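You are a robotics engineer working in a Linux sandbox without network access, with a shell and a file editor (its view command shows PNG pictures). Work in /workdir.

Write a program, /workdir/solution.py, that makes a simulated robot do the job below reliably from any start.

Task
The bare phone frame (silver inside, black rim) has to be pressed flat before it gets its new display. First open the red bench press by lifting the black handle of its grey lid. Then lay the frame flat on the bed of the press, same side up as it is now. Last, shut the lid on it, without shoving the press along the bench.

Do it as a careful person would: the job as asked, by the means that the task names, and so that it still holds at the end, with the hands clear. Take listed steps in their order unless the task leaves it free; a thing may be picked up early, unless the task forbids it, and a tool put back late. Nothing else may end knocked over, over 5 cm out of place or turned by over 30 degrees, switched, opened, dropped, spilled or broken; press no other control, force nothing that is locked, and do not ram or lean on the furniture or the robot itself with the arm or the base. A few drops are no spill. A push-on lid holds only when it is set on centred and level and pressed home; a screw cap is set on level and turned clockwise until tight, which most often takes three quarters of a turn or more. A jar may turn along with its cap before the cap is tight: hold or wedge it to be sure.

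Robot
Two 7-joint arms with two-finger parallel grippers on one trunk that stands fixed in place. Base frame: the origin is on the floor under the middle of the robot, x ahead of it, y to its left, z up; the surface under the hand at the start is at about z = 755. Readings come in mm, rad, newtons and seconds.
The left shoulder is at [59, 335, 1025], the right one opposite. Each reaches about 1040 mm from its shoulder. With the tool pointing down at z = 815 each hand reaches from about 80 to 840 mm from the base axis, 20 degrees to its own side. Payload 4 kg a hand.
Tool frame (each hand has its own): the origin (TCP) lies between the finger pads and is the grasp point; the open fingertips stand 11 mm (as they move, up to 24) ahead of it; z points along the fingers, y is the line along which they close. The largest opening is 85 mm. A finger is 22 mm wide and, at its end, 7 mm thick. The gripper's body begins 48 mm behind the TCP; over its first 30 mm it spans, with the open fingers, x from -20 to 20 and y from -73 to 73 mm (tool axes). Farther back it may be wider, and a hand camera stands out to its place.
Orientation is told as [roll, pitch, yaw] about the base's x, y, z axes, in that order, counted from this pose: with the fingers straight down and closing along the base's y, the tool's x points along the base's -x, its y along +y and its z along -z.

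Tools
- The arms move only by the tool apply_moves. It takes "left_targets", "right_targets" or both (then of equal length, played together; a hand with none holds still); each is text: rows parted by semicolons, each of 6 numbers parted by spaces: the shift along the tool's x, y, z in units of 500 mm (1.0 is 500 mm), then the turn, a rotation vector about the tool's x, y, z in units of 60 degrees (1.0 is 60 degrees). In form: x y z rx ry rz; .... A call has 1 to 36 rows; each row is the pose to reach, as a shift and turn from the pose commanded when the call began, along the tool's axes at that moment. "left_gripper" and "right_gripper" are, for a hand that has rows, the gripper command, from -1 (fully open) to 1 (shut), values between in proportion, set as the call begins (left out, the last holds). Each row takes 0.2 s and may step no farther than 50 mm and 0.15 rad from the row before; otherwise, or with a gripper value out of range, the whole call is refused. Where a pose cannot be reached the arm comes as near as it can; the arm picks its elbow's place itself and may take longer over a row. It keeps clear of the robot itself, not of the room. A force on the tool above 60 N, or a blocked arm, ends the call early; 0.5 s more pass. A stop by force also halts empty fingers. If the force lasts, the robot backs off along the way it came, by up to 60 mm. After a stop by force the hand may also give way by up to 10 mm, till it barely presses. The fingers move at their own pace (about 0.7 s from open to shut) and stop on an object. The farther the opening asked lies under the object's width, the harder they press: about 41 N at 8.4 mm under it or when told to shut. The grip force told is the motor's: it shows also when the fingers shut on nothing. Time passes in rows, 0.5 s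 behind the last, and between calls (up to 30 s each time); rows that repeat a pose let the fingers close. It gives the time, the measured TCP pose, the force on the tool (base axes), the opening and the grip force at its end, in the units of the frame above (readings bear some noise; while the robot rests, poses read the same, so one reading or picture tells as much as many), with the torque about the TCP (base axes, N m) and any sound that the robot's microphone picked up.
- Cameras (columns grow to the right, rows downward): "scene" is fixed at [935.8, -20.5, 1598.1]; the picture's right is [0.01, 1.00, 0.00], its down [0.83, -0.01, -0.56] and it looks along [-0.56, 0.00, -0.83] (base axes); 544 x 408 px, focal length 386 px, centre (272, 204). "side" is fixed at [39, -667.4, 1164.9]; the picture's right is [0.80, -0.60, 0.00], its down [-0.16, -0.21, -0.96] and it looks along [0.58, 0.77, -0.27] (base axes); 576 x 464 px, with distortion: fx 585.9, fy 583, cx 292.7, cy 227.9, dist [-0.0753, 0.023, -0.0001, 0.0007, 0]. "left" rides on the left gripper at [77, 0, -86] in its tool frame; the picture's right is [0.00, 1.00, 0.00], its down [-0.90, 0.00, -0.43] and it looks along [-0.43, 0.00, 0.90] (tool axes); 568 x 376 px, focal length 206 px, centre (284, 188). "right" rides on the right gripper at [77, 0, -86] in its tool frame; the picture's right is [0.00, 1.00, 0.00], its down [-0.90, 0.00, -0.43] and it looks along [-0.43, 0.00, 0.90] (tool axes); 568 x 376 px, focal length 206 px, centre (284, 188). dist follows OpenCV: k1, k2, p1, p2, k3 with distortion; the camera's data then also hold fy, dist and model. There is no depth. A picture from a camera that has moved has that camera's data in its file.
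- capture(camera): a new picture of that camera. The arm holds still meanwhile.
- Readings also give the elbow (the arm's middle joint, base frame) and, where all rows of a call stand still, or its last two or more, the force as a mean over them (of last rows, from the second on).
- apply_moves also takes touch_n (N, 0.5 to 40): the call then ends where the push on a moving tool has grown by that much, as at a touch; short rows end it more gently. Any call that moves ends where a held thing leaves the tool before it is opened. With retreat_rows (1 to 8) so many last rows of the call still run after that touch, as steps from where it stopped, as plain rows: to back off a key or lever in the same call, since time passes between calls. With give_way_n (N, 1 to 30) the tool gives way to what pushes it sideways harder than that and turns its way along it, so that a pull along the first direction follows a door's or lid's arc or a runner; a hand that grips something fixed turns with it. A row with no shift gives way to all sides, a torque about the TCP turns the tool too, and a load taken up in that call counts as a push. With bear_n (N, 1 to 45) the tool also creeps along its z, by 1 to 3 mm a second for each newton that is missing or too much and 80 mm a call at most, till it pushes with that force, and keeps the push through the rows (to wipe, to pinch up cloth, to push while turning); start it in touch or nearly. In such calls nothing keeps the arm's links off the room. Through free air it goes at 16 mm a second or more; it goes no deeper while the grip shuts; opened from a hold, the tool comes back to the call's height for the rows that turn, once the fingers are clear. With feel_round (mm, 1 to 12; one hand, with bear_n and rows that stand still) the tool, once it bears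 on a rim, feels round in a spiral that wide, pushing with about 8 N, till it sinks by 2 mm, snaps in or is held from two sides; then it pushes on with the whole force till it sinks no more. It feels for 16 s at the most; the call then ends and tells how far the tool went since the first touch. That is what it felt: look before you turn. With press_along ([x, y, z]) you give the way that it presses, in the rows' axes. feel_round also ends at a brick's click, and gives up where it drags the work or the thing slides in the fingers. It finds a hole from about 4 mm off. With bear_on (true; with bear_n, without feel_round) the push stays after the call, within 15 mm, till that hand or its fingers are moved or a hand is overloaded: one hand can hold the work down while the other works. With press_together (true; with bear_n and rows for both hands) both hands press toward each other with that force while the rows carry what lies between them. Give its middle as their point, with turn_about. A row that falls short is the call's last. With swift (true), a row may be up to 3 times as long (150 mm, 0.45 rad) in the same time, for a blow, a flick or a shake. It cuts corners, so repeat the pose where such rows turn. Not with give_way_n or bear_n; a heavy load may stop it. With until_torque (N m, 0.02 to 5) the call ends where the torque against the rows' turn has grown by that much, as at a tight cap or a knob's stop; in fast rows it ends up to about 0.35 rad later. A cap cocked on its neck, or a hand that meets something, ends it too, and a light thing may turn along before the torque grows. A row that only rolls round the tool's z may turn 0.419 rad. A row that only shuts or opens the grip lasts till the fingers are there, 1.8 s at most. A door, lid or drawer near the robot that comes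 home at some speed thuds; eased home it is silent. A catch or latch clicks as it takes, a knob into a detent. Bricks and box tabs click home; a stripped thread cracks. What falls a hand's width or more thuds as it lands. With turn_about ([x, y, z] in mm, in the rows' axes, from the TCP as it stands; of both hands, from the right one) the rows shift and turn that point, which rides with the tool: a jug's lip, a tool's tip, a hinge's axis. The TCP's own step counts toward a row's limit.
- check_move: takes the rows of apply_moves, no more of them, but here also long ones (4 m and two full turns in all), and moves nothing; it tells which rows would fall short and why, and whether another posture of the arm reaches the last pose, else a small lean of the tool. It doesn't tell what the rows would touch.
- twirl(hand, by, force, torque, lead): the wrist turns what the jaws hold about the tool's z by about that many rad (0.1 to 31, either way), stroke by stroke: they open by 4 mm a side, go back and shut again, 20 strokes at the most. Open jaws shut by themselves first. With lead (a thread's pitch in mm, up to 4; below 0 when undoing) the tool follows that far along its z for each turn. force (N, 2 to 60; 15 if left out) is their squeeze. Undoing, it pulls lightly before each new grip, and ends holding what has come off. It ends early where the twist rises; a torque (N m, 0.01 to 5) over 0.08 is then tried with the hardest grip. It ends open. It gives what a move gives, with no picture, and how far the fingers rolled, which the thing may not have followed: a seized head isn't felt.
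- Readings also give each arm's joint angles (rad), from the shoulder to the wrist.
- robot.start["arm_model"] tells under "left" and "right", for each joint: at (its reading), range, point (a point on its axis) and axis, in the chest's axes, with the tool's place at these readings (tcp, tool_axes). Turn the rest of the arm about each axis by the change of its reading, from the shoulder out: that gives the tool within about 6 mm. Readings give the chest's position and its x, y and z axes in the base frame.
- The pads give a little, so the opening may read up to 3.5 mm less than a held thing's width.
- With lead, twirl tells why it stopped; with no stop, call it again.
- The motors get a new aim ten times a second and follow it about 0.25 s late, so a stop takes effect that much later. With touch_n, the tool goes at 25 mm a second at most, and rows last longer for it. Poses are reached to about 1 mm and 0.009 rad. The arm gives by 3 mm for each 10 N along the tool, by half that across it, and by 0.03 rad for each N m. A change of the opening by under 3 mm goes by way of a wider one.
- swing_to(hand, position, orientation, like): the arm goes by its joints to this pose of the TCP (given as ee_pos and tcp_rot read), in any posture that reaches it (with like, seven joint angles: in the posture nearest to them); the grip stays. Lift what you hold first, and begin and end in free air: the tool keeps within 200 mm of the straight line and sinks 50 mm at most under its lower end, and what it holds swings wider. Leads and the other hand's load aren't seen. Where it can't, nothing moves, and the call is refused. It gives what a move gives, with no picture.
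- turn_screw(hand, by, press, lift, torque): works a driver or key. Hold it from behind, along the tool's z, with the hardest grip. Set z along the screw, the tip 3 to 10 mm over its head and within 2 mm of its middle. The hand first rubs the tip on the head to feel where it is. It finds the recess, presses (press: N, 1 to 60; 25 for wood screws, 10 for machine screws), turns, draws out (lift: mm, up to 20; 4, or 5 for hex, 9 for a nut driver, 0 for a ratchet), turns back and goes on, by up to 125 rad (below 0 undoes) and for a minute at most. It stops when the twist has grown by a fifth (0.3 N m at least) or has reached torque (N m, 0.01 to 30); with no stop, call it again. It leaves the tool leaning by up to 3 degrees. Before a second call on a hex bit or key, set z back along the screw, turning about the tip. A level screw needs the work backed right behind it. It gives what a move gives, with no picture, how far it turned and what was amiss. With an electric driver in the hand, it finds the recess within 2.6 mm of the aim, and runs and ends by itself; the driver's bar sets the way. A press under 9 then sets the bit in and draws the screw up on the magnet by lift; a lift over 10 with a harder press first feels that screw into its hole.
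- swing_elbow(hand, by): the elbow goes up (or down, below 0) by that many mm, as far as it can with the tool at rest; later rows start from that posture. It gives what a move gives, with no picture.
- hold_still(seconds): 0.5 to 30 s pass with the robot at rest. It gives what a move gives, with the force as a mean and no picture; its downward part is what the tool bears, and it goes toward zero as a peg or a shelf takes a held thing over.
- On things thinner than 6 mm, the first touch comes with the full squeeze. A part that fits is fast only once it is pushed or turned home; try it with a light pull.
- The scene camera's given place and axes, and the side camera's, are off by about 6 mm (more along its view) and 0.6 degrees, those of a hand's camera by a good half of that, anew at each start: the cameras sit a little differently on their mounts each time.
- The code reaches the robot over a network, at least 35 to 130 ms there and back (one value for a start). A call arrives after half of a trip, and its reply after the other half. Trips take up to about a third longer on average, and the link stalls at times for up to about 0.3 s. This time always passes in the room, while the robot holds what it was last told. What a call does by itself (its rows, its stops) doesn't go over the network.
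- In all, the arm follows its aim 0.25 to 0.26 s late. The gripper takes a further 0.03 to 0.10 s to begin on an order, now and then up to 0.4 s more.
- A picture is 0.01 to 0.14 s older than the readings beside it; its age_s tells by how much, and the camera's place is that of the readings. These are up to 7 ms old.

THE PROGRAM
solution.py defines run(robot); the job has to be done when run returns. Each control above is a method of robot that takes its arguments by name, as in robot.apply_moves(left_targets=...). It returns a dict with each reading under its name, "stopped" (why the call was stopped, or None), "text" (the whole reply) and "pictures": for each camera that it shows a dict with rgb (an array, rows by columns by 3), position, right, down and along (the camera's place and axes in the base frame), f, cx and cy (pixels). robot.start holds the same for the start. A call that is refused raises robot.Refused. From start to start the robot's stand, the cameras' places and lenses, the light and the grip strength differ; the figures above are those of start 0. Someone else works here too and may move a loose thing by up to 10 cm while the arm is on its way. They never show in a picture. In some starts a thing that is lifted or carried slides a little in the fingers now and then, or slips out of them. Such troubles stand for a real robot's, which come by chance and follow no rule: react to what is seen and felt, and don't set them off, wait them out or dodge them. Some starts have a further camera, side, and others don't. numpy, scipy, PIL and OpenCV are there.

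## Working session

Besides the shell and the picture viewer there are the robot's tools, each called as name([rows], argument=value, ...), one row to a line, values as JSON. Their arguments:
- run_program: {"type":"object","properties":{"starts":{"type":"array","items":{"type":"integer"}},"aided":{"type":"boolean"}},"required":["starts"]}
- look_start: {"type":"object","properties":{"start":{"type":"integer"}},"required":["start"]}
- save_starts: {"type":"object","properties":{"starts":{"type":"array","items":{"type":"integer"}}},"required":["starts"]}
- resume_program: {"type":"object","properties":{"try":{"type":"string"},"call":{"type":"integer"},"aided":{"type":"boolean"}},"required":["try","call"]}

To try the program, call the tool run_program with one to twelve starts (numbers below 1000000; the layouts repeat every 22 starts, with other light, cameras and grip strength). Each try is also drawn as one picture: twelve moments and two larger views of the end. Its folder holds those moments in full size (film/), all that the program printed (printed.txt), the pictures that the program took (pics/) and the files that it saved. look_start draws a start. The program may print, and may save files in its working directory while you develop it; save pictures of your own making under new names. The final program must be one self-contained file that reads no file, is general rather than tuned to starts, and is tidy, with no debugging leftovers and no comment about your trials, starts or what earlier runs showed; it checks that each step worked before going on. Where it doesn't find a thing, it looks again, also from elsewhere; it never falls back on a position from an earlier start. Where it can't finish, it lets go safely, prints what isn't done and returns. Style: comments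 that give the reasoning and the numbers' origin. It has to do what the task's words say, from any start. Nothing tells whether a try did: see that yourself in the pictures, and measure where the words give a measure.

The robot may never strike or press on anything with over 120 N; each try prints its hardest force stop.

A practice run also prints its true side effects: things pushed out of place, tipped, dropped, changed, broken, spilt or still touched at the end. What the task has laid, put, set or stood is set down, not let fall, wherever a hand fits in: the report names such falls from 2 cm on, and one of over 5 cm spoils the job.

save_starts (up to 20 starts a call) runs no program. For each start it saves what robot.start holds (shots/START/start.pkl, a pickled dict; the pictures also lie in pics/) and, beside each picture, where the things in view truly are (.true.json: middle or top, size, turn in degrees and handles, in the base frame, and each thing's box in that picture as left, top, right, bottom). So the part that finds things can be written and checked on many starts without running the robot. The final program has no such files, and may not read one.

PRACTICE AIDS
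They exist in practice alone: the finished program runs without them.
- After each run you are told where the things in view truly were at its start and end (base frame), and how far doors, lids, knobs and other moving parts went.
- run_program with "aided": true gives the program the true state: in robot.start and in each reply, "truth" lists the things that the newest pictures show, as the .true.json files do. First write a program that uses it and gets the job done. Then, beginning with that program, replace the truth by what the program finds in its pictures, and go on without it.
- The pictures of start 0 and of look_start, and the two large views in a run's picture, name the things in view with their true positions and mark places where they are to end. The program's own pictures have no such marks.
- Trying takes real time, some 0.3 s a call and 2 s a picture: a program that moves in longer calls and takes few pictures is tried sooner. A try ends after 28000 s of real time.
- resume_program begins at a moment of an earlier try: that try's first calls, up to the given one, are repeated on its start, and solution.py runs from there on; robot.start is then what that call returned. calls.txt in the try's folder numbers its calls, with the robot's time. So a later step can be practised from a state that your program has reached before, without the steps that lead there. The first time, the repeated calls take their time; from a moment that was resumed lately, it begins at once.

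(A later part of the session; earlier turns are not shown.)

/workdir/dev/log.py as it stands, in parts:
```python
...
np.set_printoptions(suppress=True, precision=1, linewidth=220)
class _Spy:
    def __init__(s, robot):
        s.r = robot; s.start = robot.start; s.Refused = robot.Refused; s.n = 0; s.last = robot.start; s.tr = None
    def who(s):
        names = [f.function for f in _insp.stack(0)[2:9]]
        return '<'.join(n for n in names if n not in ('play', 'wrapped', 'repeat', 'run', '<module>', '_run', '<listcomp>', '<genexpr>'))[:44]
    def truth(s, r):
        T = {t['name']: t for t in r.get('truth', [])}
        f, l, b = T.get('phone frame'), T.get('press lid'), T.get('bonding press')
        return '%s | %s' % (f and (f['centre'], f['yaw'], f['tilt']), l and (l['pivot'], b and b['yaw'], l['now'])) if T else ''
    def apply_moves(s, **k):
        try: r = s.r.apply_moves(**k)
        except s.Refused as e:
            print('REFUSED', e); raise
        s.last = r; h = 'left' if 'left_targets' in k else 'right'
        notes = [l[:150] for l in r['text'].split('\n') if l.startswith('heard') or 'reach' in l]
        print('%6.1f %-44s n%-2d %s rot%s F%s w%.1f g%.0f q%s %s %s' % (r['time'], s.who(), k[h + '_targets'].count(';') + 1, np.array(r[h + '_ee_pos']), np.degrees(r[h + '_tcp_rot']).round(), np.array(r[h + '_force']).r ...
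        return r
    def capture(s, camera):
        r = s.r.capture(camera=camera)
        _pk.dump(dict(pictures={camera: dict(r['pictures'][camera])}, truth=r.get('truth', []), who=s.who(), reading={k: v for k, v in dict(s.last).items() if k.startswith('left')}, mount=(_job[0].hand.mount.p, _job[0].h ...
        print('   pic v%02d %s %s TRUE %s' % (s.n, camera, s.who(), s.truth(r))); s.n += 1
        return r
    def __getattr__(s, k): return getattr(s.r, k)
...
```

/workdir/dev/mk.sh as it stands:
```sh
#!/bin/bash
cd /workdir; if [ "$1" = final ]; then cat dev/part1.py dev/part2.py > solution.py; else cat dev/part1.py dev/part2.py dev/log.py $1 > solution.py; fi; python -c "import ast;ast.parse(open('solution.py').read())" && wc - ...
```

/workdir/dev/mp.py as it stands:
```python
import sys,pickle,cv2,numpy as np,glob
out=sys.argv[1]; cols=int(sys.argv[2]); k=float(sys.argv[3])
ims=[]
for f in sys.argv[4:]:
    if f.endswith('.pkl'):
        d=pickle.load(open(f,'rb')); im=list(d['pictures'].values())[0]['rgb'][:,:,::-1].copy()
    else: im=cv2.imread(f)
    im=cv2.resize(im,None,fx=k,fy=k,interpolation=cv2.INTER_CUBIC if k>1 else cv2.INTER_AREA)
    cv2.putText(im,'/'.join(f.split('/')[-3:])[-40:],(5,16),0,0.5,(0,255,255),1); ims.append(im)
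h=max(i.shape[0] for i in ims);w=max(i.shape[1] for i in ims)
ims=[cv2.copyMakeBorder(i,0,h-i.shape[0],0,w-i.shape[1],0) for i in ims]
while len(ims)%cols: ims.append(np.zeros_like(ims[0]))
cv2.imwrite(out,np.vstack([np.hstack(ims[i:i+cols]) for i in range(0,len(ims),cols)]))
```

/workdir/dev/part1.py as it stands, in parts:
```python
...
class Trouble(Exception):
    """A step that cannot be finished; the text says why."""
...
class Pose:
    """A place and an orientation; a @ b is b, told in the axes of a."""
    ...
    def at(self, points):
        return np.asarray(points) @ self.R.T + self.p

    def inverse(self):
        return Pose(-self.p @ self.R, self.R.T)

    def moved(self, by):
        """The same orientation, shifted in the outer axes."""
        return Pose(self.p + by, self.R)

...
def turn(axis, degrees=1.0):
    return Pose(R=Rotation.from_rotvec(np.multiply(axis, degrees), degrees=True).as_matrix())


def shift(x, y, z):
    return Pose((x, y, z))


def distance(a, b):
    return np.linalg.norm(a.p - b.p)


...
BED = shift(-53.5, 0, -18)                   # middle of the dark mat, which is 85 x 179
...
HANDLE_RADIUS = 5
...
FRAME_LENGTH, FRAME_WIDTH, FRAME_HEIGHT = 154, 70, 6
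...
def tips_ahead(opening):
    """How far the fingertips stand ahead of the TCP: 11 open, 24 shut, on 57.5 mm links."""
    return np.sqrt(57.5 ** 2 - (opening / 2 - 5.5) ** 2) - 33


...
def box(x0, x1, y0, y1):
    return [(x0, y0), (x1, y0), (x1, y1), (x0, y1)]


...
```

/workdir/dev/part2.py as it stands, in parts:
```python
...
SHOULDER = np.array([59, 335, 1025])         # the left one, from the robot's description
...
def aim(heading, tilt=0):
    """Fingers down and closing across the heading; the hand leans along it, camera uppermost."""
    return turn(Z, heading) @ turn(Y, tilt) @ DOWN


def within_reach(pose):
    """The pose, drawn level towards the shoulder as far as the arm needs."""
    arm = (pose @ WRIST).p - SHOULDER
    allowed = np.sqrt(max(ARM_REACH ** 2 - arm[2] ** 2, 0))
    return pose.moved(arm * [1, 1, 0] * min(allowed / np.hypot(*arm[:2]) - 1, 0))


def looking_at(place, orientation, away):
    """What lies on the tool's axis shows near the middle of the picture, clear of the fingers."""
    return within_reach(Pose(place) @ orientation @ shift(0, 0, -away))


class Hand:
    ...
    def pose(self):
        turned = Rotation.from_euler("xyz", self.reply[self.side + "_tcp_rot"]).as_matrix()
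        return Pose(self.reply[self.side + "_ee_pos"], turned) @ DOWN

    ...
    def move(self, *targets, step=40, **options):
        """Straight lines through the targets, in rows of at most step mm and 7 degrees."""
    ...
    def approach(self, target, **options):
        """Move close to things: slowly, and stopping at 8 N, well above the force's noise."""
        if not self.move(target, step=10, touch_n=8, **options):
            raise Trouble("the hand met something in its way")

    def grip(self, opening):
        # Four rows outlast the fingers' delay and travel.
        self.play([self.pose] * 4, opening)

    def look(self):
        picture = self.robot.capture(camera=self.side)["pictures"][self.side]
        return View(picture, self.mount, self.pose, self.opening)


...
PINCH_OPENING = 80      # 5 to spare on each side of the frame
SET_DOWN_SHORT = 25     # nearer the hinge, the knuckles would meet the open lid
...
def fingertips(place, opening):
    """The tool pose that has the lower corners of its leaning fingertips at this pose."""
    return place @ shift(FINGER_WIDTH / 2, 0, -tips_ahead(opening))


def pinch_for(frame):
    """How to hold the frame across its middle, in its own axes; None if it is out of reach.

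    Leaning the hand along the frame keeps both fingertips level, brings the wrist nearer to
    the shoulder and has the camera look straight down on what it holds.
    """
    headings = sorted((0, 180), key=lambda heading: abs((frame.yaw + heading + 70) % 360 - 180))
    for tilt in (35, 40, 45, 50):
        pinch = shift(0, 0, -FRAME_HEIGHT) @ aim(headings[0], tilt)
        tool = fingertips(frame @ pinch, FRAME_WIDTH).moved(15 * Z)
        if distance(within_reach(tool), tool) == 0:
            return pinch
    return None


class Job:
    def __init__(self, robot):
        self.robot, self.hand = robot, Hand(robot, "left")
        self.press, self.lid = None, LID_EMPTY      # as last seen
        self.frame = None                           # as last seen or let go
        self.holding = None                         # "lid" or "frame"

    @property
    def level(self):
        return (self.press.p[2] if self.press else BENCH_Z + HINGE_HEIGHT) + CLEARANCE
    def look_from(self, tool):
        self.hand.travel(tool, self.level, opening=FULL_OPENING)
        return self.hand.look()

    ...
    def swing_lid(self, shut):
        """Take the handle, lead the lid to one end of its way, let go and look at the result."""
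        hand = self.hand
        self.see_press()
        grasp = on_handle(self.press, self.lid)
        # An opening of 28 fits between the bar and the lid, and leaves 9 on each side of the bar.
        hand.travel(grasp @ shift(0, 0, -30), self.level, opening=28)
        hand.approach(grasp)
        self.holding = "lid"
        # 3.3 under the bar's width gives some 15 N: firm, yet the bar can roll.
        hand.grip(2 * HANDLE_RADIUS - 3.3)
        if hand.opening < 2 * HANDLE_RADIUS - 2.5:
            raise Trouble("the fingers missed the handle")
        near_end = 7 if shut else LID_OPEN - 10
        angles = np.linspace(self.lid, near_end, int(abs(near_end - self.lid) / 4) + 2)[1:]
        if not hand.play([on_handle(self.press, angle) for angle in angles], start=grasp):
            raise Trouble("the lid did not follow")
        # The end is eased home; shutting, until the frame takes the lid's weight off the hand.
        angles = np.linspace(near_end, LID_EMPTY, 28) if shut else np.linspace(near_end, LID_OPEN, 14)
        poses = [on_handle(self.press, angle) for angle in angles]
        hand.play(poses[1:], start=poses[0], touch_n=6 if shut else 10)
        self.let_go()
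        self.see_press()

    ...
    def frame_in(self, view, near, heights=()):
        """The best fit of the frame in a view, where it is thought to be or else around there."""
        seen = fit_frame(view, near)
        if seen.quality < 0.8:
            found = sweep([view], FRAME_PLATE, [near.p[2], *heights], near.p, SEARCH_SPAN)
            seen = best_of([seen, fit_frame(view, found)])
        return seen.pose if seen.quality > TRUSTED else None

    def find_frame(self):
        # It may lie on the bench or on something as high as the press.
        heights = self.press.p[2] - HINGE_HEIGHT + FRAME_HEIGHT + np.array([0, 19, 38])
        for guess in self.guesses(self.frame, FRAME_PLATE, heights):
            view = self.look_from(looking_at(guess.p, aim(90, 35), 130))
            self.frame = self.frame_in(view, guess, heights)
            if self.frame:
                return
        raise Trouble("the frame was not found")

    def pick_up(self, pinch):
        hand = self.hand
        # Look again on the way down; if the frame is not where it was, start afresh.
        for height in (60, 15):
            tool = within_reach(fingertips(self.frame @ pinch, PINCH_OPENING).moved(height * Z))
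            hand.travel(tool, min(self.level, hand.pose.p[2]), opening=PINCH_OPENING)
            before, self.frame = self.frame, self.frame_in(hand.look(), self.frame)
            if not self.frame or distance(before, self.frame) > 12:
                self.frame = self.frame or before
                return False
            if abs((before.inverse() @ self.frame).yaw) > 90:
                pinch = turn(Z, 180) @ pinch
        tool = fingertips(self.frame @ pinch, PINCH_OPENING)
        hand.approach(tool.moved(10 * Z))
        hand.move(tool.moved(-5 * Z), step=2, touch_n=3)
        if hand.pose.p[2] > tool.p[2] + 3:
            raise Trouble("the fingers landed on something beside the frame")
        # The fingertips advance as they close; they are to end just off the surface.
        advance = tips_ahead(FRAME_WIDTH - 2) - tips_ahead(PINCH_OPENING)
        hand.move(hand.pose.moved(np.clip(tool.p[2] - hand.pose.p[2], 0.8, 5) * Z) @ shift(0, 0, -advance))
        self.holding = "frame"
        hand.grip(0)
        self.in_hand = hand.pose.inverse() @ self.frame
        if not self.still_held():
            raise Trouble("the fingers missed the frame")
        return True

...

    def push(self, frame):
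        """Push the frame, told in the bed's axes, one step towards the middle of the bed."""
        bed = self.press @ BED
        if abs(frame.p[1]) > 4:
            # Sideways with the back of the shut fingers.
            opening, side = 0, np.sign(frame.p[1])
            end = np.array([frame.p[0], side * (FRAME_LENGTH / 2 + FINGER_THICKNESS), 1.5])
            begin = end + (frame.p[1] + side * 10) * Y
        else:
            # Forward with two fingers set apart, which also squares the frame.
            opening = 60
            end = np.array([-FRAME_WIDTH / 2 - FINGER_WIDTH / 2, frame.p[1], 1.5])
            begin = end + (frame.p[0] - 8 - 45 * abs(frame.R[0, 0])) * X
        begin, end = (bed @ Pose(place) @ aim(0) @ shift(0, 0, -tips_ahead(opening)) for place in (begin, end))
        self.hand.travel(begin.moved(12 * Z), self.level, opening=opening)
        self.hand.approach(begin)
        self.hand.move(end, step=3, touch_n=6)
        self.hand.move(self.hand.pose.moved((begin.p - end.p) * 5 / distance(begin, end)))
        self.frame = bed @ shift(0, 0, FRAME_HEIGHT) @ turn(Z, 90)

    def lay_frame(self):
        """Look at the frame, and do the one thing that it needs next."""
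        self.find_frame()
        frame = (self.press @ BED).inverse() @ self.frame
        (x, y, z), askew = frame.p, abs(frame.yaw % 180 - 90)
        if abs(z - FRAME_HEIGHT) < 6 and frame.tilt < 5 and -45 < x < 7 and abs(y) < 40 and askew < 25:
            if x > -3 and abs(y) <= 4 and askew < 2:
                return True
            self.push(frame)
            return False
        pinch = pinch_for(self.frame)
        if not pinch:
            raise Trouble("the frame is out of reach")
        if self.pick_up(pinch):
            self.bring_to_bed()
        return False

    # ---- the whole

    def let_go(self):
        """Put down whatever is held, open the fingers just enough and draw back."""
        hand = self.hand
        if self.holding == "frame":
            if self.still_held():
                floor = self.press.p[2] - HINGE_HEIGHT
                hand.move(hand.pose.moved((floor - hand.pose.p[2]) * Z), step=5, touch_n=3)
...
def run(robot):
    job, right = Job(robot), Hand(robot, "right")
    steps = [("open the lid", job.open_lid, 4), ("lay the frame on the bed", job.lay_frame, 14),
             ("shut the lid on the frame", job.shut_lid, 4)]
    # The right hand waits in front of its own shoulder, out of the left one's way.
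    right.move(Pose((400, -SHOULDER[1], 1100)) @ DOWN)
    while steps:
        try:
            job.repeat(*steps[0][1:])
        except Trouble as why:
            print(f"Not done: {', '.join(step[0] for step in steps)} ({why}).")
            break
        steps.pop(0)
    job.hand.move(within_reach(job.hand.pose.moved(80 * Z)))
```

```bash
cd /workdir; python - <<'E'
p=open('dev/part2.py').read()

# --- room for the hand
p=p.replace('''def looking_at(place''','''def hand_points():
    """Points all through the hand with its fingers well open: fingers, knuckles, body, camera."""
    backs = (-12, 10, 35, 78, 90, 200)
    points = [(x * np.interp(back, backs, (11, 11, 20, 20, 42, 45)),
               y * np.interp(back, backs, (47, 55, 73, 73, 45, 45)), -back)
              for back in range(-12, 200, 8) for x in np.linspace(-1, 1, 7) for y in np.linspace(-1, 1, 13)
              if back < 90 or x * x + y * y < 1.2]
    return np.array(points + [(x, y, z) for x in (60, 80, 100) for y in range(-45, 46, 15)
                              for z in (-75, -100)])


HAND_POINTS = hand_points()


def room(tool, press, lid):
    """The least distance from the hand to the lid and its handle, each taken as a box."""
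    points = (press @ turn(Y, lid)).inverse().at(tool.at(HAND_POINTS))
    boxes = (((-46, 0, -3), (50, 87, 8)), ((-82, 0, 24), (5, 42, 19)))
    return min(np.linalg.norm(np.maximum(abs(points - middle) - half, 0), axis=1).min()
               for middle, half in boxes)


def looking_at(place''')

old=p[p.index("def pinch_for"):p.index("class Job")]
p=p.replace(old,'')
p=p.replace("        self.holding = None                         # \"lid\" or \"frame\"\n","        self.holding = None                         # \"lid\" or \"frame\"\n        self.laid = False                           # whether the hand set it on the bed\n        self.misses = 0\n")
p=p.replace('''            view = self.look_from(looking_at(guess.p, aim(90, 35), 130))
''','''            tool = looking_at(guess.p, aim(90, 35), 110)
            while room(tool, self.press, self.lid) < 15:
                tool = tool.moved(10 * Z)
            view = self.look_from(tool)
''')
old=p[p.index("    def pick_up"):p.index("    def push")]
new='''    def pinch(self):
        """How to hold the frame across its width, in its own axes; None if there is no way.

        Leaning the hand along the frame keeps both fingertips level, brings the wrist nearer
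        to the shoulder and has the camera look straight down on what it holds. After a miss
        the fingers try another spot.
        """
        heading = 0 if (self.frame.yaw + 10) % 360 < 180 else 180
        spots = np.roll((0, 25, -25), -self.misses)
        for along, tilt in ((along, tilt) for along in spots for tilt in (35, 25, 45, 15, 50)):
            pinch = turn(Z, heading) @ shift(along, 0, -FRAME_HEIGHT) @ aim(0, tilt)
            tools = [fingertips(self.frame @ shift(0, 0, height) @ pinch, PINCH_OPENING)
                     for height in (0, 15, 40)]
            if distance(within_reach(tools[1]), tools[1]) == 0 and all(
                    room(tool, self.press, self.lid) > 4 for tool in tools):
                return pinch
        return None

    def pick_up(self, pinch):
        hand = self.hand

        def tool(height):
            return fingertips(self.frame @ shift(0, 0, height) @ pinch, PINCH_OPENING)

        # Look again on the way down; if the frame is not where it was, start afresh.
        for height in (50, 15):
            hand.approach(within_reach(tool(height)), opening=PINCH_OPENING)
            before, self.frame = self.frame, self.frame_in(hand.look(), self.frame) or self.frame
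            if self.frame is before or distance(before, self.frame) > 12:
                return False
            if abs((before.inverse() @ self.frame).yaw) > 90:
                pinch = turn(Z, 180) @ pinch
        self.misses += 1
        hand.approach(tool(10))
        # Feel for the surface under the frame.
        hand.move(tool(-5), step=2, touch_n=3)
        height = (hand.pose.p - tool(0).p) @ self.frame.R[:, 2]
        if height > 3:
            raise Trouble("the fingers landed on something beside the frame")
        # The fingertips advance as they close; they are to end just off that surface.
        advance = tips_ahead(FRAME_WIDTH - 2) - tips_ahead(PINCH_OPENING)
        hand.move(tool(height + 0.8) @ shift(0, 0, -advance))
        self.holding, self.laid = "frame", False
        hand.grip(0)
        self.in_hand = hand.pose.inverse() @ self.frame
        if not self.still_held():
            raise Trouble("the fingers missed the frame")
        self.misses = 0
        return True

    def still_held(self):
        return abs(self.hand.opening - FRAME_WIDTH) < 4

    def carry(self, *places, **options):
        """Take the held frame through these poses, and see how it then lies in the fingers."""
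        hand = self.hand
        arrived = hand.move(*(within_reach(place @ self.in_hand.inverse()) for place in places), **options)
        self.frame = hand.pose @ self.in_hand
        if not arrived or not self.still_held():
            raise Trouble("the frame slipped out or met something")
        view = hand.look()
        seen = self.frame_in(view, self.frame)
        if not seen:
            raise Trouble("the frame does not show in the fingers")
        self.frame = view.cover = seen
        self.in_hand = hand.pose.inverse() @ seen
        return view

    def bring_to_bed(self):
        """Carry the frame low, round the open lid: if it slips it falls little and lands face up."""
        def place(x, y, underside):
            end = 90 if self.in_hand.R[0, 0] < 0 else -90       # the hand is to lean to the left
            return self.press @ shift(x, y, underside + FRAME_HEIGHT) @ turn(Z, end)

        self.carry(self.frame.moved(9 * Z), step=5)
        x, y, z = self.press.inverse().at(self.frame.p)
        # What lies about on the bench is no higher than the hinge.
        height, front = max(z - FRAME_HEIGHT, 9), BED.p[0] - SET_DOWN_SHORT
        way = [place(x, y, height)]
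        if x > -40:
            y = min(y, -190)
            while room(place(20, y, height) @ self.in_hand.inverse(), self.press, self.lid) < 15:
                y -= 5
            way.append(place(min(x, 115), y, height))
        self.carry(*way, place(front, y, height), step=20)
        self.carry(place(front, 0, BED.p[2] + 12), step=15)
        self.hand.approach(place(front, 0, BED.p[2] + 6) @ self.in_hand.inverse())
        self.laid = self.still_held()
        self.let_go()

'''
p=p.replace(old,new)
old=p[p.index("    def lay_frame"):p.index("    # ---- the whole")]
new='''    def lay_frame(self):
        """Look at the frame, and do the one thing that it needs next."""
        self.find_frame()
        frame = (self.press @ BED).inverse() @ self.frame
        (x, y, z), askew = frame.p, abs(frame.yaw % 180 - 90)
        on_bed = abs(z - FRAME_HEIGHT) < 6 and frame.tilt < 5 and -45 < x < 7 and abs(y) < 40 and askew < 25
        pinch = None if on_bed and self.laid else self.pinch()
        if pinch:
            if self.pick_up(pinch):
                self.bring_to_bed()
        elif not on_bed:
            raise Trouble("the frame is out of reach")
        elif x > -3 and abs(y) <= 4 and askew < 2:
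            return True
        else:
            self.push(frame)
        return False

'''
p=p.replace(old,new)
p=p.replace("hand.grip(2 * HANDLE_RADIUS - 3.3)","hand.grip(2 * HANDLE_RADIUS - 4.3)").replace("# 3.3 under the bar's width gives some 15 N","# 4.3 under the bar's width gives some 20 N")
p=p.replace("job.lay_frame, 14","job.lay_frame, 20").replace("Pose((400, -SHOULDER[1], 1100))","Pose((380, -420, 1100))")
open('dev/part2.py','w').write(p)
p=open('dev/log.py').read()
p=p.replace("class _Spy:","""_print = print; _log = open('log.txt', 'w')
def print(*a):
    _print(*a, file=_log, flush=True)
    if str(a[0]).startswith(('!!!', 'Not', 'REF')): _print(*a)
class _Spy:""")
open('dev/log.py','w').write(p)
E
dev/mk.sh; python - <<'E'
import sys; sys.path.insert(0,'/workdir')
exec(open('/workdir/dev/part1.py').read()+open('/workdir/dev/part2.py').read())
P=shift(0,0,0)
for tilt in (15,25,35,45,50):
    print(tilt,[ (y,round(room(fingertips(shift(20,y,9)@aim(90,tilt),70),P,108.3))) for y in range(-190,-270,-15)],[(x,round(room(fingertips(shift(x,0,-18)@aim(90,tilt),70),P,108.3))) for x in (-53,-65,-75,-78.5,-85)])
E
```

```text
864 solution.py
15 [(-190, 46), (-205, 61), (-220, 75), (-235, 89), (-250, 104), (-265, 118)] [(-53, 0), (-65, 0), (-75, 0), (-78.5, 4), (-85, 10)]
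25 [(-190, 26), (-205, 39), (-220, 53), (-235, 66), (-250, 79), (-265, 93)] [(-53, 0), (-65, 0), (-75, 0), (-78.5, 2), (-85, 8)]
35 [(-190, 5), (-205, 16), (-220, 28), (-235, 40), (-250, 52), (-265, 64)] [(-53, 0), (-65, 0), (-75, 0), (-78.5, 0), (-85, 7)]
45 [(-190, 0), (-205, 0), (-220, 2), (-235, 12), (-250, 22), (-265, 32)] [(-53, 0), (-65, 0), (-75, 0), (-78.5, 0), (-85, 4)]
50 [(-190, 0), (-205, 0), (-220, 0), (-235, 0), (-250, 6), (-265, 16)] [(-53, 0), (-65, 0), (-75, 0), (-78.5, 0), (-85, 3)]
```

run_program(starts=[3,6,7,8,9,10], aided=true)

```text
start 3: the program ran to its end; ended at 147 s after 71 calls; force stops 0; side effects: none; picture: runs/009_start3/film.png
truly, at the start (base frame, mm): press lid middle [420.0, 10.0, 790.0], turned to -4.0 degrees (shut 0.0, open 110.0); phone frame middle [745.0, 20.0, 795.0], turned 90.0 degrees; press bed top [414.0, 10.0, 774.0], turned 90.0 degrees; glue tin middle [575.0, -235.0, 769.0], turned -90.0 degrees; steel screw dish middle [577.0, -150.0, 768.0], turned 90.0 degrees; spray head middle [801.0, -205.0, 884.0], turned 128.0 degrees; blue glue brush middle [555.0, -19.0, 763.0], turned 92.0 degrees; tape roll middle [712.0, -205.0, 770.0], turned 90.0 degrees; bonding press middle [413.0, 10.0, 777.0], turned -90.0 degrees; small black battery middle [717.0, -150.0, 762.0], turned 82.0 degrees; glass cleaner bottle middle [790.0, -190.0, 856.0], turned 128.0 degrees; steel tweezers middle [573.0, 110.0, 763.0], turned 86.0 degrees; tweezer arm middle [576.0, 99.0, 763.0], turned to -0.0 degrees (shut 0.0, open 4.0); white usb adapter middle [812.0, -240.0, 763.0], turned 90.0 degrees; yellow screen guard pack middle [847.0, -182.0, 761.0], turned 88.0 degrees; laptop lid middle [779.0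, 67.0, 788.0], turned to -0.0 degrees (shut 0.0, open 130.0)
truly, at the end (base frame, mm): press lid middle [419.0, 10.0, 793.0], turned to -0.3 degrees (shut 0.0, open 110.0); phone frame middle [414.0, 12.0, 778.0], turned 89.0 degrees; press bed top [414.0, 10.0, 774.0], turned 90.0 degrees; bonding press middle [413.0, 10.0, 777.0], turned -90.0 degrees; steel tweezers middle [573.0, 110.0, 763.0], turned 86.0 degrees; tweezer arm middle [576.0, 99.0, 763.0], turned to -0.0 degrees (shut 0.0, open 4.0); blue glue brush middle [555.0, -19.0, 763.0], turned 92.0 degrees; steel screw dish middle [577.0, -150.0, 768.0], turned 90.0 degrees; wireless charging pad middle [580.0, -550.0, 770.0], turned -90.0 degrees; laptop lid middle [779.0, 67.0, 788.0], turned to -0.0 degrees (shut 0.0, open 130.0); grey laptop middle [779.0, 67.0, 771.0], turned 85.0 degrees; glue tin middle [575.0, -235.0, 769.0], turned -90.0 degrees; small black battery middle [717.0, -150.0, 762.0], turned 82.0 degrees; test button middle [550.0, -660.0, 775.0], slid to -0.0 (shut 0.0, open 2.0); spray head middle [801.0, -205.0, 884.0], turned 128.0 degrees
truly, parts that move: press lid turns from 0 (shut) to 110 (open) degrees: -4 at the start, -4 to 110 on the way, -0.3 at the end; tweezer arm turns from 0 (shut) to 4 (open) degrees: -0 at the start, -0 to -0 on the way, -0 at the end; laptop lid turns from 0 (shut) to 130 (open) degrees: -0 at the start, -0 to -0 on the way, -0 at the end; test button slides from 0 (shut) to 2 (open) mm: -0 at the start, -0 to -0 on the way, -0 at the end

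start 6: the program ran to its end; ended at 194 s after 103 calls; force stops 0; side effects: none; picture: runs/009_start6/film.png
truly, at the start (base frame, mm): press lid middle [420.0, 10.0, 790.0], turned to -4.0 degrees (shut 0.0, open 110.0); phone frame middle [745.0, 21.0, 795.0], turned 90.0 degrees; press bed top [414.0, 10.0, 774.0], turned 90.0 degrees; steel screw dish middle [577.0, -150.0, 768.0], turned 90.0 degrees; glue tin middle [575.0, -235.0, 769.0], turned -90.0 degrees; spray head middle [801.0, -204.0, 884.0], turned 128.0 degrees; blue glue brush middle [555.0, -18.0, 763.0], turned 92.0 degrees; spray trigger middle [815.0, -222.0, 952.0], turned to -0.0 degrees (shut 0.0, open 22.0); tape roll middle [712.0, -205.0, 770.0], turned 90.0 degrees; bonding press middle [413.0, 10.0, 777.0], turned -90.0 degrees; small black battery middle [717.0, -150.0, 762.0], turned 82.0 degrees; glass cleaner bottle middle [790.0, -190.0, 856.0], turned 128.0 degrees; steel tweezers middle [573.0, 110.0, 763.0], turned 86.0 degrees; tweezer arm middle [576.0, 99.0, 763.0], turned to -0.0 degrees (shut 0.0, open 4.0); white usb adapter middle [812.0, -240.0, 763.0], turned 90.0 degrees; yellow screen guard pack middle [847.0, -182.0, 761.0], turned 88.0 degrees
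truly, at the end (base frame, mm): press lid middle [419.0, 10.0, 793.0], turned to -0.3 degrees (shut 0.0, open 110.0); phone frame middle [415.0, 8.0, 778.0], turned 90.0 degrees; press bed top [414.0, 10.0, 774.0], turned 90.0 degrees; bonding press middle [413.0, 10.0, 777.0], turned -90.0 degrees; steel tweezers middle [573.0, 110.0, 763.0], turned 86.0 degrees; tweezer arm middle [576.0, 99.0, 763.0], turned to -0.0 degrees (shut 0.0, open 4.0); blue glue brush middle [555.0, -18.0, 763.0], turned 92.0 degrees; steel screw dish middle [577.0, -150.0, 768.0], turned 90.0 degrees; wireless charging pad middle [580.0, -550.0, 770.0], turned -90.0 degrees; laptop lid middle [779.0, 68.0, 788.0], turned to -0.0 degrees (shut 0.0, open 130.0); grey laptop middle [779.0, 68.0, 771.0], turned 85.0 degrees; glue tin middle [575.0, -235.0, 769.0], turned -90.0 degrees; test button middle [550.0, -660.0, 775.0], slid to -0.0 (shut 0.0, open 2.0); small black battery middle [717.0, -150.0, 762.0], turned 82.0 degrees; spray head middle [801.0, -204.0, 884.0], turned 128.0 degrees
truly, parts that move: press lid turns from 0 (shut) to 110 (open) degrees: -4 at the start, -4 to 110 on the way, -0.3 at the end; spray trigger turns from 0 (shut) to 22 (open) degrees: -0 at the start, -0 to -0 on the way, -0 at the end; tweezer arm turns from 0 (shut) to 4 (open) degrees: -0 at the start, -0 to -0 on the way, -0 at the end; laptop lid turns from 0 (shut) to 130 (open) degrees: -0 at the start, -0 to -0 on the way, -0 at the end; test button slides from 0 (shut) to 2 (open) mm: -0 at the start, -0 to -0 on the way, -0 at the end
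!!! TROUBLE the frame slipped out or met something
!!! TROUBLE the frame slipped out or met something

start 7: the program ran to its end; ended at 625 s after 243 calls; force stops 0; side effects: phone frame doesn't lie flat; picture: runs/009_start7/film.png
truly, at the start (base frame, mm): press lid middle [370.0, -40.0, 790.0], turned to -4.0 degrees (shut 0.0, open 110.0); phone frame middle [695.0, -29.0, 795.0], turned 90.0 degrees; press bed top [364.0, -40.0, 774.0], turned 90.0 degrees; spray head middle [751.0, -254.0, 884.0], turned 128.0 degrees; glue tin middle [525.0, -285.0, 769.0], turned -90.0 degrees; spray trigger middle [765.0, -272.0, 952.0], turned to -0.0 degrees (shut 0.0, open 22.0); steel tweezers middle [523.0, 60.0, 763.0], turned 86.0 degrees; tweezer arm middle [526.0, 49.0, 763.0], turned to -0.0 degrees (shut 0.0, open 4.0); steel screw dish middle [527.0, -200.0, 768.0], turned 90.0 degrees; tape roll middle [662.0, -255.0, 770.0], turned 90.0 degrees; glass cleaner bottle middle [740.0, -240.0, 856.0], turned 128.0 degrees; small black battery middle [667.0, -200.0, 762.0], turned 82.0 degrees; wireless charging pad middle [530.0, -600.0, 770.0], turned -90.0 degrees; white usb adapter middle [762.0, -290.0, 763.0], turned 90.0 degrees; blue glue brush middle [505.0, -68.0, 763.0], turned 92.0 degrees; laptop lid middle [729.0, 18.0, 788.0], turned to -0.0 degrees (shut 0.0, open 130.0)
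truly, at the end (base frame, mm): press lid middle [434.0, -40.0, 837.0], turned to 110.0 degrees (shut 0.0, open 110.0); phone frame middle [578.0, -167.0, 783.0], turned 106.0 degrees; press bed top [364.0, -40.0, 774.0], turned 90.0 degrees; tweezer arm middle [526.0, 49.0, 763.0], turned to -0.0 degrees (shut 0.0, open 4.0); steel tweezers middle [523.0, 60.0, 763.0], turned 86.0 degrees; laptop lid middle [729.0, 18.0, 788.0], turned to -0.0 degrees (shut 0.0, open 130.0); blue glue brush middle [505.0, -68.0, 763.0], turned 92.0 degrees; grey laptop middle [729.0, 18.0, 771.0], turned 85.0 degrees; plain paper sheet middle [758.0, 114.0, 761.0]; bonding press middle [363.0, -40.0, 777.0], turned -90.0 degrees; steel screw dish middle [526.0, -200.0, 768.0], turned 89.0 degrees; small black battery middle [667.0, -200.0, 762.0], turned 82.0 degrees; glue tin middle [525.0, -285.0, 769.0], turned -90.0 degrees; wireless charging pad middle [530.0, -600.0, 770.0], turned -90.0 degrees; spray head middle [753.0, -260.0, 884.0], turned 129.0 degrees; tape roll middle [662.0, -255.0, 770.0], turned 90.0 degrees
truly, parts that move: press lid turns from 0 (shut) to 110 (open) degrees: -4 at the start, -4 to 110 on the way, 110 at the end; spray trigger turns from 0 (shut) to 22 (open) degrees: -0 at the start, -0 to -0 on the way, -0 at the end; tweezer arm turns from 0 (shut) to 4 (open) degrees: -0 at the start, -0 to -0 on the way, -0 at the end; laptop lid turns from 0 (shut) to 130 (open) degrees: -0 at the start, -0 to -0 on the way, -0 at the end; new phone display flex cable turns from 0 (shut) to 170 (open) degrees: -0 at the start, -0 to -0 on the way, -0 at the end; top black phone side button slides from 0 (shut) to 1 (open) mm: -0 at the start, -0 to -0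 on the way, -0 at the end; middle black phone side button slides from 0 (shut) to 1 (open) mm: -0 at the start, -0 to -0 on the way, -0 at the end
!!! TROUBLE the frame slipped out or met something
!!! TROUBLE the arm was stopped on its way
!!! TROUBLE the arm was stopped on its way
!!! TROUBLE the arm was stopped on its way
!!! TROUBLE the arm was stopped on its way
!!! TROUBLE the arm was stopped on its way
!!! TROUBLE the arm was stopped on its way
!!! TROUBLE the arm was stopped on its way
!!! TROUBLE the frame is out of reach
!!! TROUBLE the frame was not found
!!! TROUBLE the hand met something in its way
!!! TROUBLE the arm was stopped on its way
!!! TROUBLE the arm was stopped on its way
Not done: lay the frame on the bed, shut the lid on the frame (the arm was stopped on its way).

start 8: the program ran to its end; ended at 149 s after 71 calls; force stops 0; side effects: none; picture: runs/009_start8/film.png
truly, at the start (base frame, mm): press lid middle [370.0, 10.0, 790.0], turned to -4.0 degrees (shut 0.0, open 110.0); phone frame middle [695.0, 20.0, 795.0], turned 90.0 degrees; press bed top [364.0, 10.0, 774.0], turned 90.0 degrees; spray head middle [751.0, -205.0, 884.0], turned 128.0 degrees; glue tin middle [525.0, -235.0, 769.0], turned -90.0 degrees; steel screw dish middle [527.0, -150.0, 768.0], turned 90.0 degrees; spray trigger middle [765.0, -222.0, 952.0], turned to -0.0 degrees (shut 0.0, open 22.0); tape roll middle [662.0, -205.0, 770.0], turned 90.0 degrees; glass cleaner bottle middle [740.0, -190.0, 856.0], turned 128.0 degrees; small black battery middle [667.0, -150.0, 762.0], turned 82.0 degrees; blue glue brush middle [505.0, -19.0, 763.0], turned 92.0 degrees; steel tweezers middle [523.0, 110.0, 763.0], turned 86.0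 degrees; tweezer arm middle [526.0, 99.0, 763.0], turned to -0.0 degrees (shut 0.0, open 4.0); bonding press middle [363.0, 10.0, 777.0], turned -90.0 degrees; white usb adapter middle [762.0, -240.0, 763.0], turned 90.0 degrees; yellow screen guard pack middle [797.0, -182.0, 761.0], turned 88.0 degrees
truly, at the end (base frame, mm): press lid middle [369.0, 10.0, 793.0], turned to -0.3 degrees (shut 0.0, open 110.0); phone frame middle [366.0, 10.0, 778.0], turned 91.0 degrees; press bed top [364.0, 10.0, 774.0], turned 90.0 degrees; bonding press middle [363.0, 10.0, 777.0], turned -90.0 degrees; steel tweezers middle [523.0, 110.0, 763.0], turned 86.0 degrees; tweezer arm middle [526.0, 99.0, 763.0], turned to -0.0 degrees (shut 0.0, open 4.0); blue glue brush middle [505.0, -19.0, 763.0], turned 92.0 degrees; steel screw dish middle [527.0, -150.0, 768.0], turned 90.0 degrees; wireless charging pad middle [530.0, -550.0, 770.0], turned -90.0 degrees; glue tin middle [525.0, -235.0, 769.0], turned -90.0 degrees; laptop lid middle [729.0, 67.0, 788.0], turned to -0.0 degrees (shut 0.0, open 130.0); grey laptop middle [729.0, 67.0, 771.0], turned 85.0 degrees; test button middle [500.0, -660.0, 775.0], slid to -0.0 (shut 0.0, open 2.0); small black battery middle [667.0, -150.0, 762.0], turned 82.0 degrees; spray head middle [751.0, -205.0, 884.0], turned 128.0 degrees
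truly, parts that move: press lid turns from 0 (shut) to 110 (open) degrees: -4 at the start, -4 to 110 on the way, -0.3 at the end; spray trigger turns from 0 (shut) to 22 (open) degrees: -0 at the start, -0 to -0 on the way, -0 at the end; tweezer arm turns from 0 (shut) to 4 (open) degrees: -0 at the start, -0 to -0 on the way, -0 at the end; laptop lid turns from 0 (shut) to 130 (open) degrees: -0 at the start, -0 to -0 on the way, -0 at the end; test button slides from 0 (shut) to 2 (open) mm: -0 at the start, -0 to -0 on the way, -0 at the end

start 9: the program ran to its end; ended at 182 s after 102 calls; force stops 0; side effects: none; picture: runs/009_start9/film.png
truly, at the start (base frame, mm): press lid middle [420.0, 10.0, 790.0], turned to -4.0 degrees (shut 0.0, open 110.0); phone frame middle [745.0, 20.0, 795.0], turned 90.0 degrees; press bed top [414.0, 10.0, 774.0], turned 90.0 degrees; steel tweezers middle [573.0, 110.0, 763.0], turned 86.0 degrees; tweezer arm middle [576.0, 99.0, 763.0], turned to -0.0 degrees (shut 0.0, open 4.0); bonding press middle [413.0, 10.0, 777.0], turned -90.0 degrees; blue glue brush middle [555.0, -19.0, 763.0], turned 92.0 degrees; steel screw dish middle [577.0, -150.0, 768.0], turned 90.0 degrees; glue tin middle [575.0, -235.0, 769.0], turned -90.0 degrees; laptop lid middle [779.0, 67.0, 788.0], turned to -0.0 degrees (shut 0.0, open 130.0); spray head middle [801.0, -205.0, 884.0], turned 128.0 degrees; grey laptop middle [779.0, 67.0, 771.0], turned 85.0 degrees; plain paper sheet middle [808.0, 163.0, 761.0]; spray trigger middle [815.0, -222.0, 952.0], turned to -0.0 degrees (shut 0.0, open 22.0); tape roll middle [712.0, -205.0, 770.0], turned 90.0 degrees; ruled sheet middle [824.0, 156.0,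 760.0]
truly, at the end (base frame, mm): press lid middle [420.0, 10.0, 790.0], turned to -4.0 degrees (shut 0.0, open 110.0); phone frame middle [745.0, 20.0, 795.0], turned 90.0 degrees; press bed top [414.0, 10.0, 774.0], turned 90.0 degrees; laptop lid middle [779.0, 67.0, 788.0], turned to -0.0 degrees (shut 0.0, open 130.0); tweezer arm middle [576.0, 99.0, 763.0], turned to -0.0 degrees (shut 0.0, open 4.0); steel tweezers middle [573.0, 110.0, 763.0], turned 86.0 degrees; grey laptop middle [779.0, 67.0, 771.0], turned 85.0 degrees; blue glue brush middle [555.0, -19.0, 763.0], turned 92.0 degrees; spray head middle [801.0, -205.0, 884.0], turned 128.0 degrees; plain paper sheet middle [808.0, 163.0, 761.0]; ruled sheet middle [824.0, 156.0, 760.0]; spray trigger middle [815.0, -222.0, 952.0], turned to -0.0 degrees (shut 0.0, open 22.0); small black battery middle [717.0, -150.0, 762.0], turned 82.0 degrees; steel screw dish middle [577.0, -150.0, 768.0], turned 90.0 degrees; glass cleaner bottle middle [790.0, -190.0, 856.0], turned 128.0 degrees; bonding press middle [413.0, 10.0, 777.0], turned -90.0 degrees
truly, parts that move: press lid turns from 0 (shut) to 110 (open) degrees: -4 at the start, -4 to -4 on the way, -4 at the end; tweezer arm turns from 0 (shut) to 4 (open) degrees: -0 at the start, -0 to -0 on the way, -0 at the end; laptop lid turns from 0 (shut) to 130 (open) degrees: -0 at the start, -0 to -0 on the way, -0 at the end; spray trigger turns from 0 (shut) to 22 (open) degrees: -0 at the start, -0 to -0 on the way, -0 at the end; test button slides from 0 (shut) to 2 (open) mm: -0 at the start, -0 to -0 on the way, -0 at the end
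!!! TROUBLE the press was not found
!!! TROUBLE the press was not found
!!! TROUBLE the press was not found
!!! TROUBLE the press was not found
!!! TROUBLE the press was not found
Not done: open the lid, lay the frame on the bed, shut the lid on the frame (the press was not found).

start 10: the program ran to its end; ended at 188 s after 98 calls; force stops 0; side effects: none; picture: runs/009_start10/film.png
truly, at the start (base frame, mm): press lid middle [370.0, -40.0, 790.0], turned to -4.0 degrees (shut 0.0, open 110.0); phone frame middle [695.0, -30.0, 795.0], turned 90.0 degrees; press bed top [364.0, -40.0, 774.0], turned 90.0 degrees; spray head middle [751.0, -255.0, 884.0], turned 128.0 degrees; glue tin middle [525.0, -285.0, 769.0], turned -90.0 degrees; steel screw dish middle [527.0, -200.0, 768.0], turned 90.0 degrees; spray trigger middle [765.0, -272.0, 952.0], turned to -0.0 degrees (shut 0.0, open 22.0); tape roll middle [662.0, -255.0, 770.0], turned 90.0 degrees; blue glue brush middle [505.0, -69.0, 763.0], turned 92.0 degrees; glass cleaner bottle middle [740.0, -240.0, 856.0], turned 128.0 degrees; small black battery middle [667.0, -200.0, 762.0], turned 82.0 degrees; steel tweezers middle [523.0, 60.0, 763.0], turned 86.0 degrees; tweezer arm middle [526.0, 49.0, 763.0], turned to -0.0 degrees (shut 0.0, open 4.0); bonding press middle [363.0, -40.0, 777.0], turned -90.0 degrees; white usb adapter middle [762.0, -290.0, 763.0], turned 90.0 degrees; yellow screen guard pack middle [797.0, -232.0, 761.0], turned 88.0 degrees
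truly, at the end (base frame, mm): press lid middle [369.0, -40.0, 793.0], turned to -0.3 degrees (shut 0.0, open 110.0); phone frame middle [365.0, -40.0, 778.0], turned 90.0 degrees; press bed top [364.0, -40.0, 774.0], turned 90.0 degrees; bonding press middle [363.0, -40.0, 777.0], turned -90.0 degrees; steel tweezers middle [523.0, 60.0, 763.0], turned 86.0 degrees; tweezer arm middle [526.0, 49.0, 763.0], turned to -0.0 degrees (shut 0.0, open 4.0); blue glue brush middle [505.0, -69.0, 763.0], turned 92.0 degrees; steel screw dish middle [527.0, -200.0, 768.0], turned 90.0 degrees; glue tin middle [525.0, -285.0, 769.0], turned -90.0 degrees; wireless charging pad middle [530.0, -600.0, 770.0], turned -90.0 degrees; laptop lid middle [729.0, 17.0, 788.0], turned to -0.0 degrees (shut 0.0, open 130.0); grey laptop middle [729.0, 17.0, 771.0], turned 85.0 degrees; spray head middle [751.0, -255.0, 884.0], turned 128.0 degrees; spray trigger middle [765.0, -272.0, 952.0], turned to -0.0 degrees (shut 0.0, open 22.0); small black battery middle [667.0, -200.0, 762.0], turned 82.0 degrees
truly, parts that move: press lid turns from 0 (shut) to 110 (open) degrees: -4 at the start, -4 to 110 on the way, -0.3 at the end; spray trigger turns from 0 (shut) to 22 (open) degrees: -0 at the start, -0 to -0 on the way, -0 at the end; tweezer arm turns from 0 (shut) to 4 (open) degrees: -0 at the start, -0 to -0 on the way, -0 at the end; laptop lid turns from 0 (shut) to 130 (open) degrees: -0 at the start, -0 to -0 on the way, -0 at the end; new phone display flex cable turns from 0 (shut) to 170 (open) degrees: -0 at the start, -0 to -0 on the way, -0 at the end
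!!! TROUBLE the press was not found
```

```bash
cd /workdir; for s in 9 10; do echo == $s; grep -v "move<" runs/009_start$s/log.txt | head -32 | cut -c1-170; done; python dev/mp.py m1.png 3 1 runs/009_start9/v0[0-2]_*.pkl runs/009_start10/v0[2-4]_*.pkl
```

```text
== 9
   pic v00 left look<look_from<guesses<find_press<open_lid TRUE ([745.0, 20.0, 795.0], 90.0, 0) | ([467.0, 10.0, 792.0], -90.0, -4.0)
   pic v01 scene guesses<find_press<open_lid TRUE ([745.0, 20.0, 795.0], 90.0, 0) | ([467.0, 10.0, 792.0], -90.0, -4.0)
      sweep 2 press [456.   4. 792.] 0
   pic v02 left look<look_from<find_press<open_lid TRUE ([745.0, 20.0, 795.0], 90.0, 0) | ([467.0, 10.0, 792.0], -90.0, -4.0)
      fit press [463.4  13.7 792. ] yaw 0.2 tilt 0.0 lid -3.5 q 0.41 
      sweep 1 press [464.  12. 792.] 0
      fit press [463.4  13.7 792. ] yaw 0.2 tilt 0.0 lid -3.5 q 0.41 
      sweep 1 press [364.  12. 792.] 180
   pic v03 left look<look_from<find_press<open_lid TRUE ([745.0, 20.0, 795.0], 90.0, 0) | ([467.0, 10.0, 792.0], -90.0, -4.0)
      fit press [372.   11.2 792. ] yaw -179.9 tilt 0.0 lid 4.9 q 0.41 
      sweep 1 press [464.  12. 792.] 0
      fit press [463.3  13.7 792. ] yaw 0.1 tilt 0.0 lid -3.8 q 0.49 
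      sweep 1 press [464.   8. 792.] 0
   pic v04 left look<look_from<find_press<open_lid TRUE ([745.0, 20.0, 795.0], 90.0, 0) | ([467.0, 10.0, 792.0], -90.0, -4.0)
      fit press [463.  14. 792.] yaw 0.1 tilt 0.0 lid -3.8 q 0.45 
      sweep 1 press [464.  12. 792.] 0
      fit press [463.  14. 792.] yaw 0.1 tilt 0.0 lid -3.8 q 0.46 
   pic v05 left look<look_from<find_press<open_lid TRUE ([745.0, 20.0, 795.0], 90.0, 0) | ([467.0, 10.0, 792.0], -90.0, -4.0)
      fit press [398.2  99.  792. ] yaw -8.6 tilt 0.0 lid -3.0 q 0.02 
      sweep 1 press [464.  12. 792.] 0
      fit press [465.  12. 792.] yaw 0.5 tilt 0.0 lid -3.4 q 0.51 
   pic v06 left look<look_from<find_press<open_lid TRUE ([745.0, 20.0, 795.0], 90.0, 0) | ([467.0, 10.0, 792.0], -90.0, -4.0)
      fit press [466.9   5.4 792. ] yaw -0.1 tilt 0.0 lid 1.8 q 0.45 
      sweep 1 press [465.   8. 792.] 0
      fit press [466.8   5.5 792. ] yaw -0.0 tilt 0.0 lid 1.9 q 0.49 
   pic v07 left look<look_from<find_press<open_lid TRUE ([745.0, 20.0, 795.0], 90.0, 0) | ([467.0, 10.0, 792.0], -90.0, -4.0)
      fit press [412.2 -95.2 792. ] yaw -1.5 tilt 0.0 lid -30.2 q 0.06 
      sweep 1 press [464.  12. 792.] 0
      fit press [463.8  12.6 792. ] yaw 0.4 tilt 0.0 lid -2.7 q 0.50 
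   pic v08 left look<look_from<find_press<open_lid TRUE ([745.0, 20.0, 795.0], 90.0, 0) | ([467.0, 10.0, 792.0], -90.0, -4.0)
      fit press [ 594.5 -105.2  792. ] yaw -2.6 tilt 0.0 lid 0.2 q 0.16 
      sweep 1 press [472.  24. 792.] 10
== 10
   pic v00 left look<look_from<guesses<find_press<open_lid TRUE ([695.0, -30.0, 795.0], 90.0, 0) | ([417.0, -40.0, 792.0], -90.0, -4.0)
   pic v01 scene guesses<find_press<open_lid TRUE ([695.0, -30.0, 795.0], 90.0, 0) | ([417.0, -40.0, 792.0], -90.0, -4.0)
      sweep 2 press [416. -44. 792.] 0
   pic v02 left look<look_from<find_press<open_lid TRUE ([695.0, -30.0, 795.0], 90.0, 0) | ([417.0, -40.0, 792.0], -90.0, -4.0)
      fit press [418.9 -43.5 792. ] yaw -0.0 tilt 0.0 lid -5.0 q 0.50 
      sweep 1 press [416. -44. 792.] 0
      fit press [418.9 -43.5 792. ] yaw -0.0 tilt 0.0 lid -5.0 q 0.50 
      sweep 1 press [420. -44. 792.] 0
   pic v03 left look<look_from<find_press<open_lid TRUE ([695.0, -30.0, 795.0], 90.0, 0) | ([417.0, -40.0, 792.0], -90.0, -4.0)
      fit press [419.2 -43.3 792. ] yaw 0.0 tilt 0.0 lid -5.3 q 0.48 
      sweep 1 press [416. -40. 792.] 0
      fit press [419.2 -43.3 792. ] yaw 0.1 tilt 0.0 lid -5.3 q 0.48 
      sweep 1 press [424. -36. 792.] 0
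   pic v04 left look<look_from<find_press<open_lid TRUE ([695.0, -30.0, 795.0], 90.0, 0) | ([417.0, -40.0, 792.0], -90.0, -4.0)
      fit press [419.4 -43.6 792. ] yaw 0.0 tilt 0.0 lid -5.1 q 0.50 
      sweep 1 press [416. -44. 792.] 0
      fit press [419.4 -43.5 792. ] yaw 0.0 tilt 0.0 lid -5.1 q 0.50 
   pic v05 left look<look_from<find_press<open_lid TRUE ([695.0, -30.0, 795.0], 90.0, 0) | ([417.0, -40.0, 792.0], -90.0, -4.0)
      fit press [400.8 108.  792. ] yaw -1.2 tilt 0.0 lid -6.7 q 0.13 
      sweep 1 press [416.   0. 792.] 0
      fit press [418.2   0.6 792. ] yaw 0.4 tilt 0.0 lid -4.8 q 0.29 
   pic v06 left look<look_from<find_press<open_lid TRUE ([695.0, -30.0, 795.0], 90.0, 0) | ([417.0, -40.0, 792.0], -90.0, -4.0)
      fit press [397.  -91.9 792. ] yaw -0.5 tilt 0.0 lid -6.0 q 0.04 
      sweep 1 press [416. -44. 792.] 0
      fit press [418.6 -41.9 792. ] yaw 0.1 tilt 0.0 lid -5.3 q 0.50 
   pic v07 left look<look_from<find_press<open_lid TRUE ([695.0, -30.0, 795.0], 90.0, 0) | ([417.0, -40.0, 792.0], -90.0, -4.0)
      fit press [ 601.2 -102.6  792. ] yaw -1.6 tilt 0.0 lid -4.3 q 0.18 
      sweep 1 press [ 524. -148.  792.] -90
      fit press [ 522.3 -147.5  792. ] yaw -90.1 tilt 0.0 lid 6.2 q 0.26 
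   pic v08 left look<look_from<find_press<open_lid TRUE ([695.0, -30.0, 795.0], 90.0, 0) | ([417.0, -40.0, 792.0], -90.0, -4.0)
      fit press [597.5  96.7 792. ] yaw -2.7 tilt 0.0 lid -4.0 q 0.26 
      sweep 1 press [524.  56. 792.] 90
```

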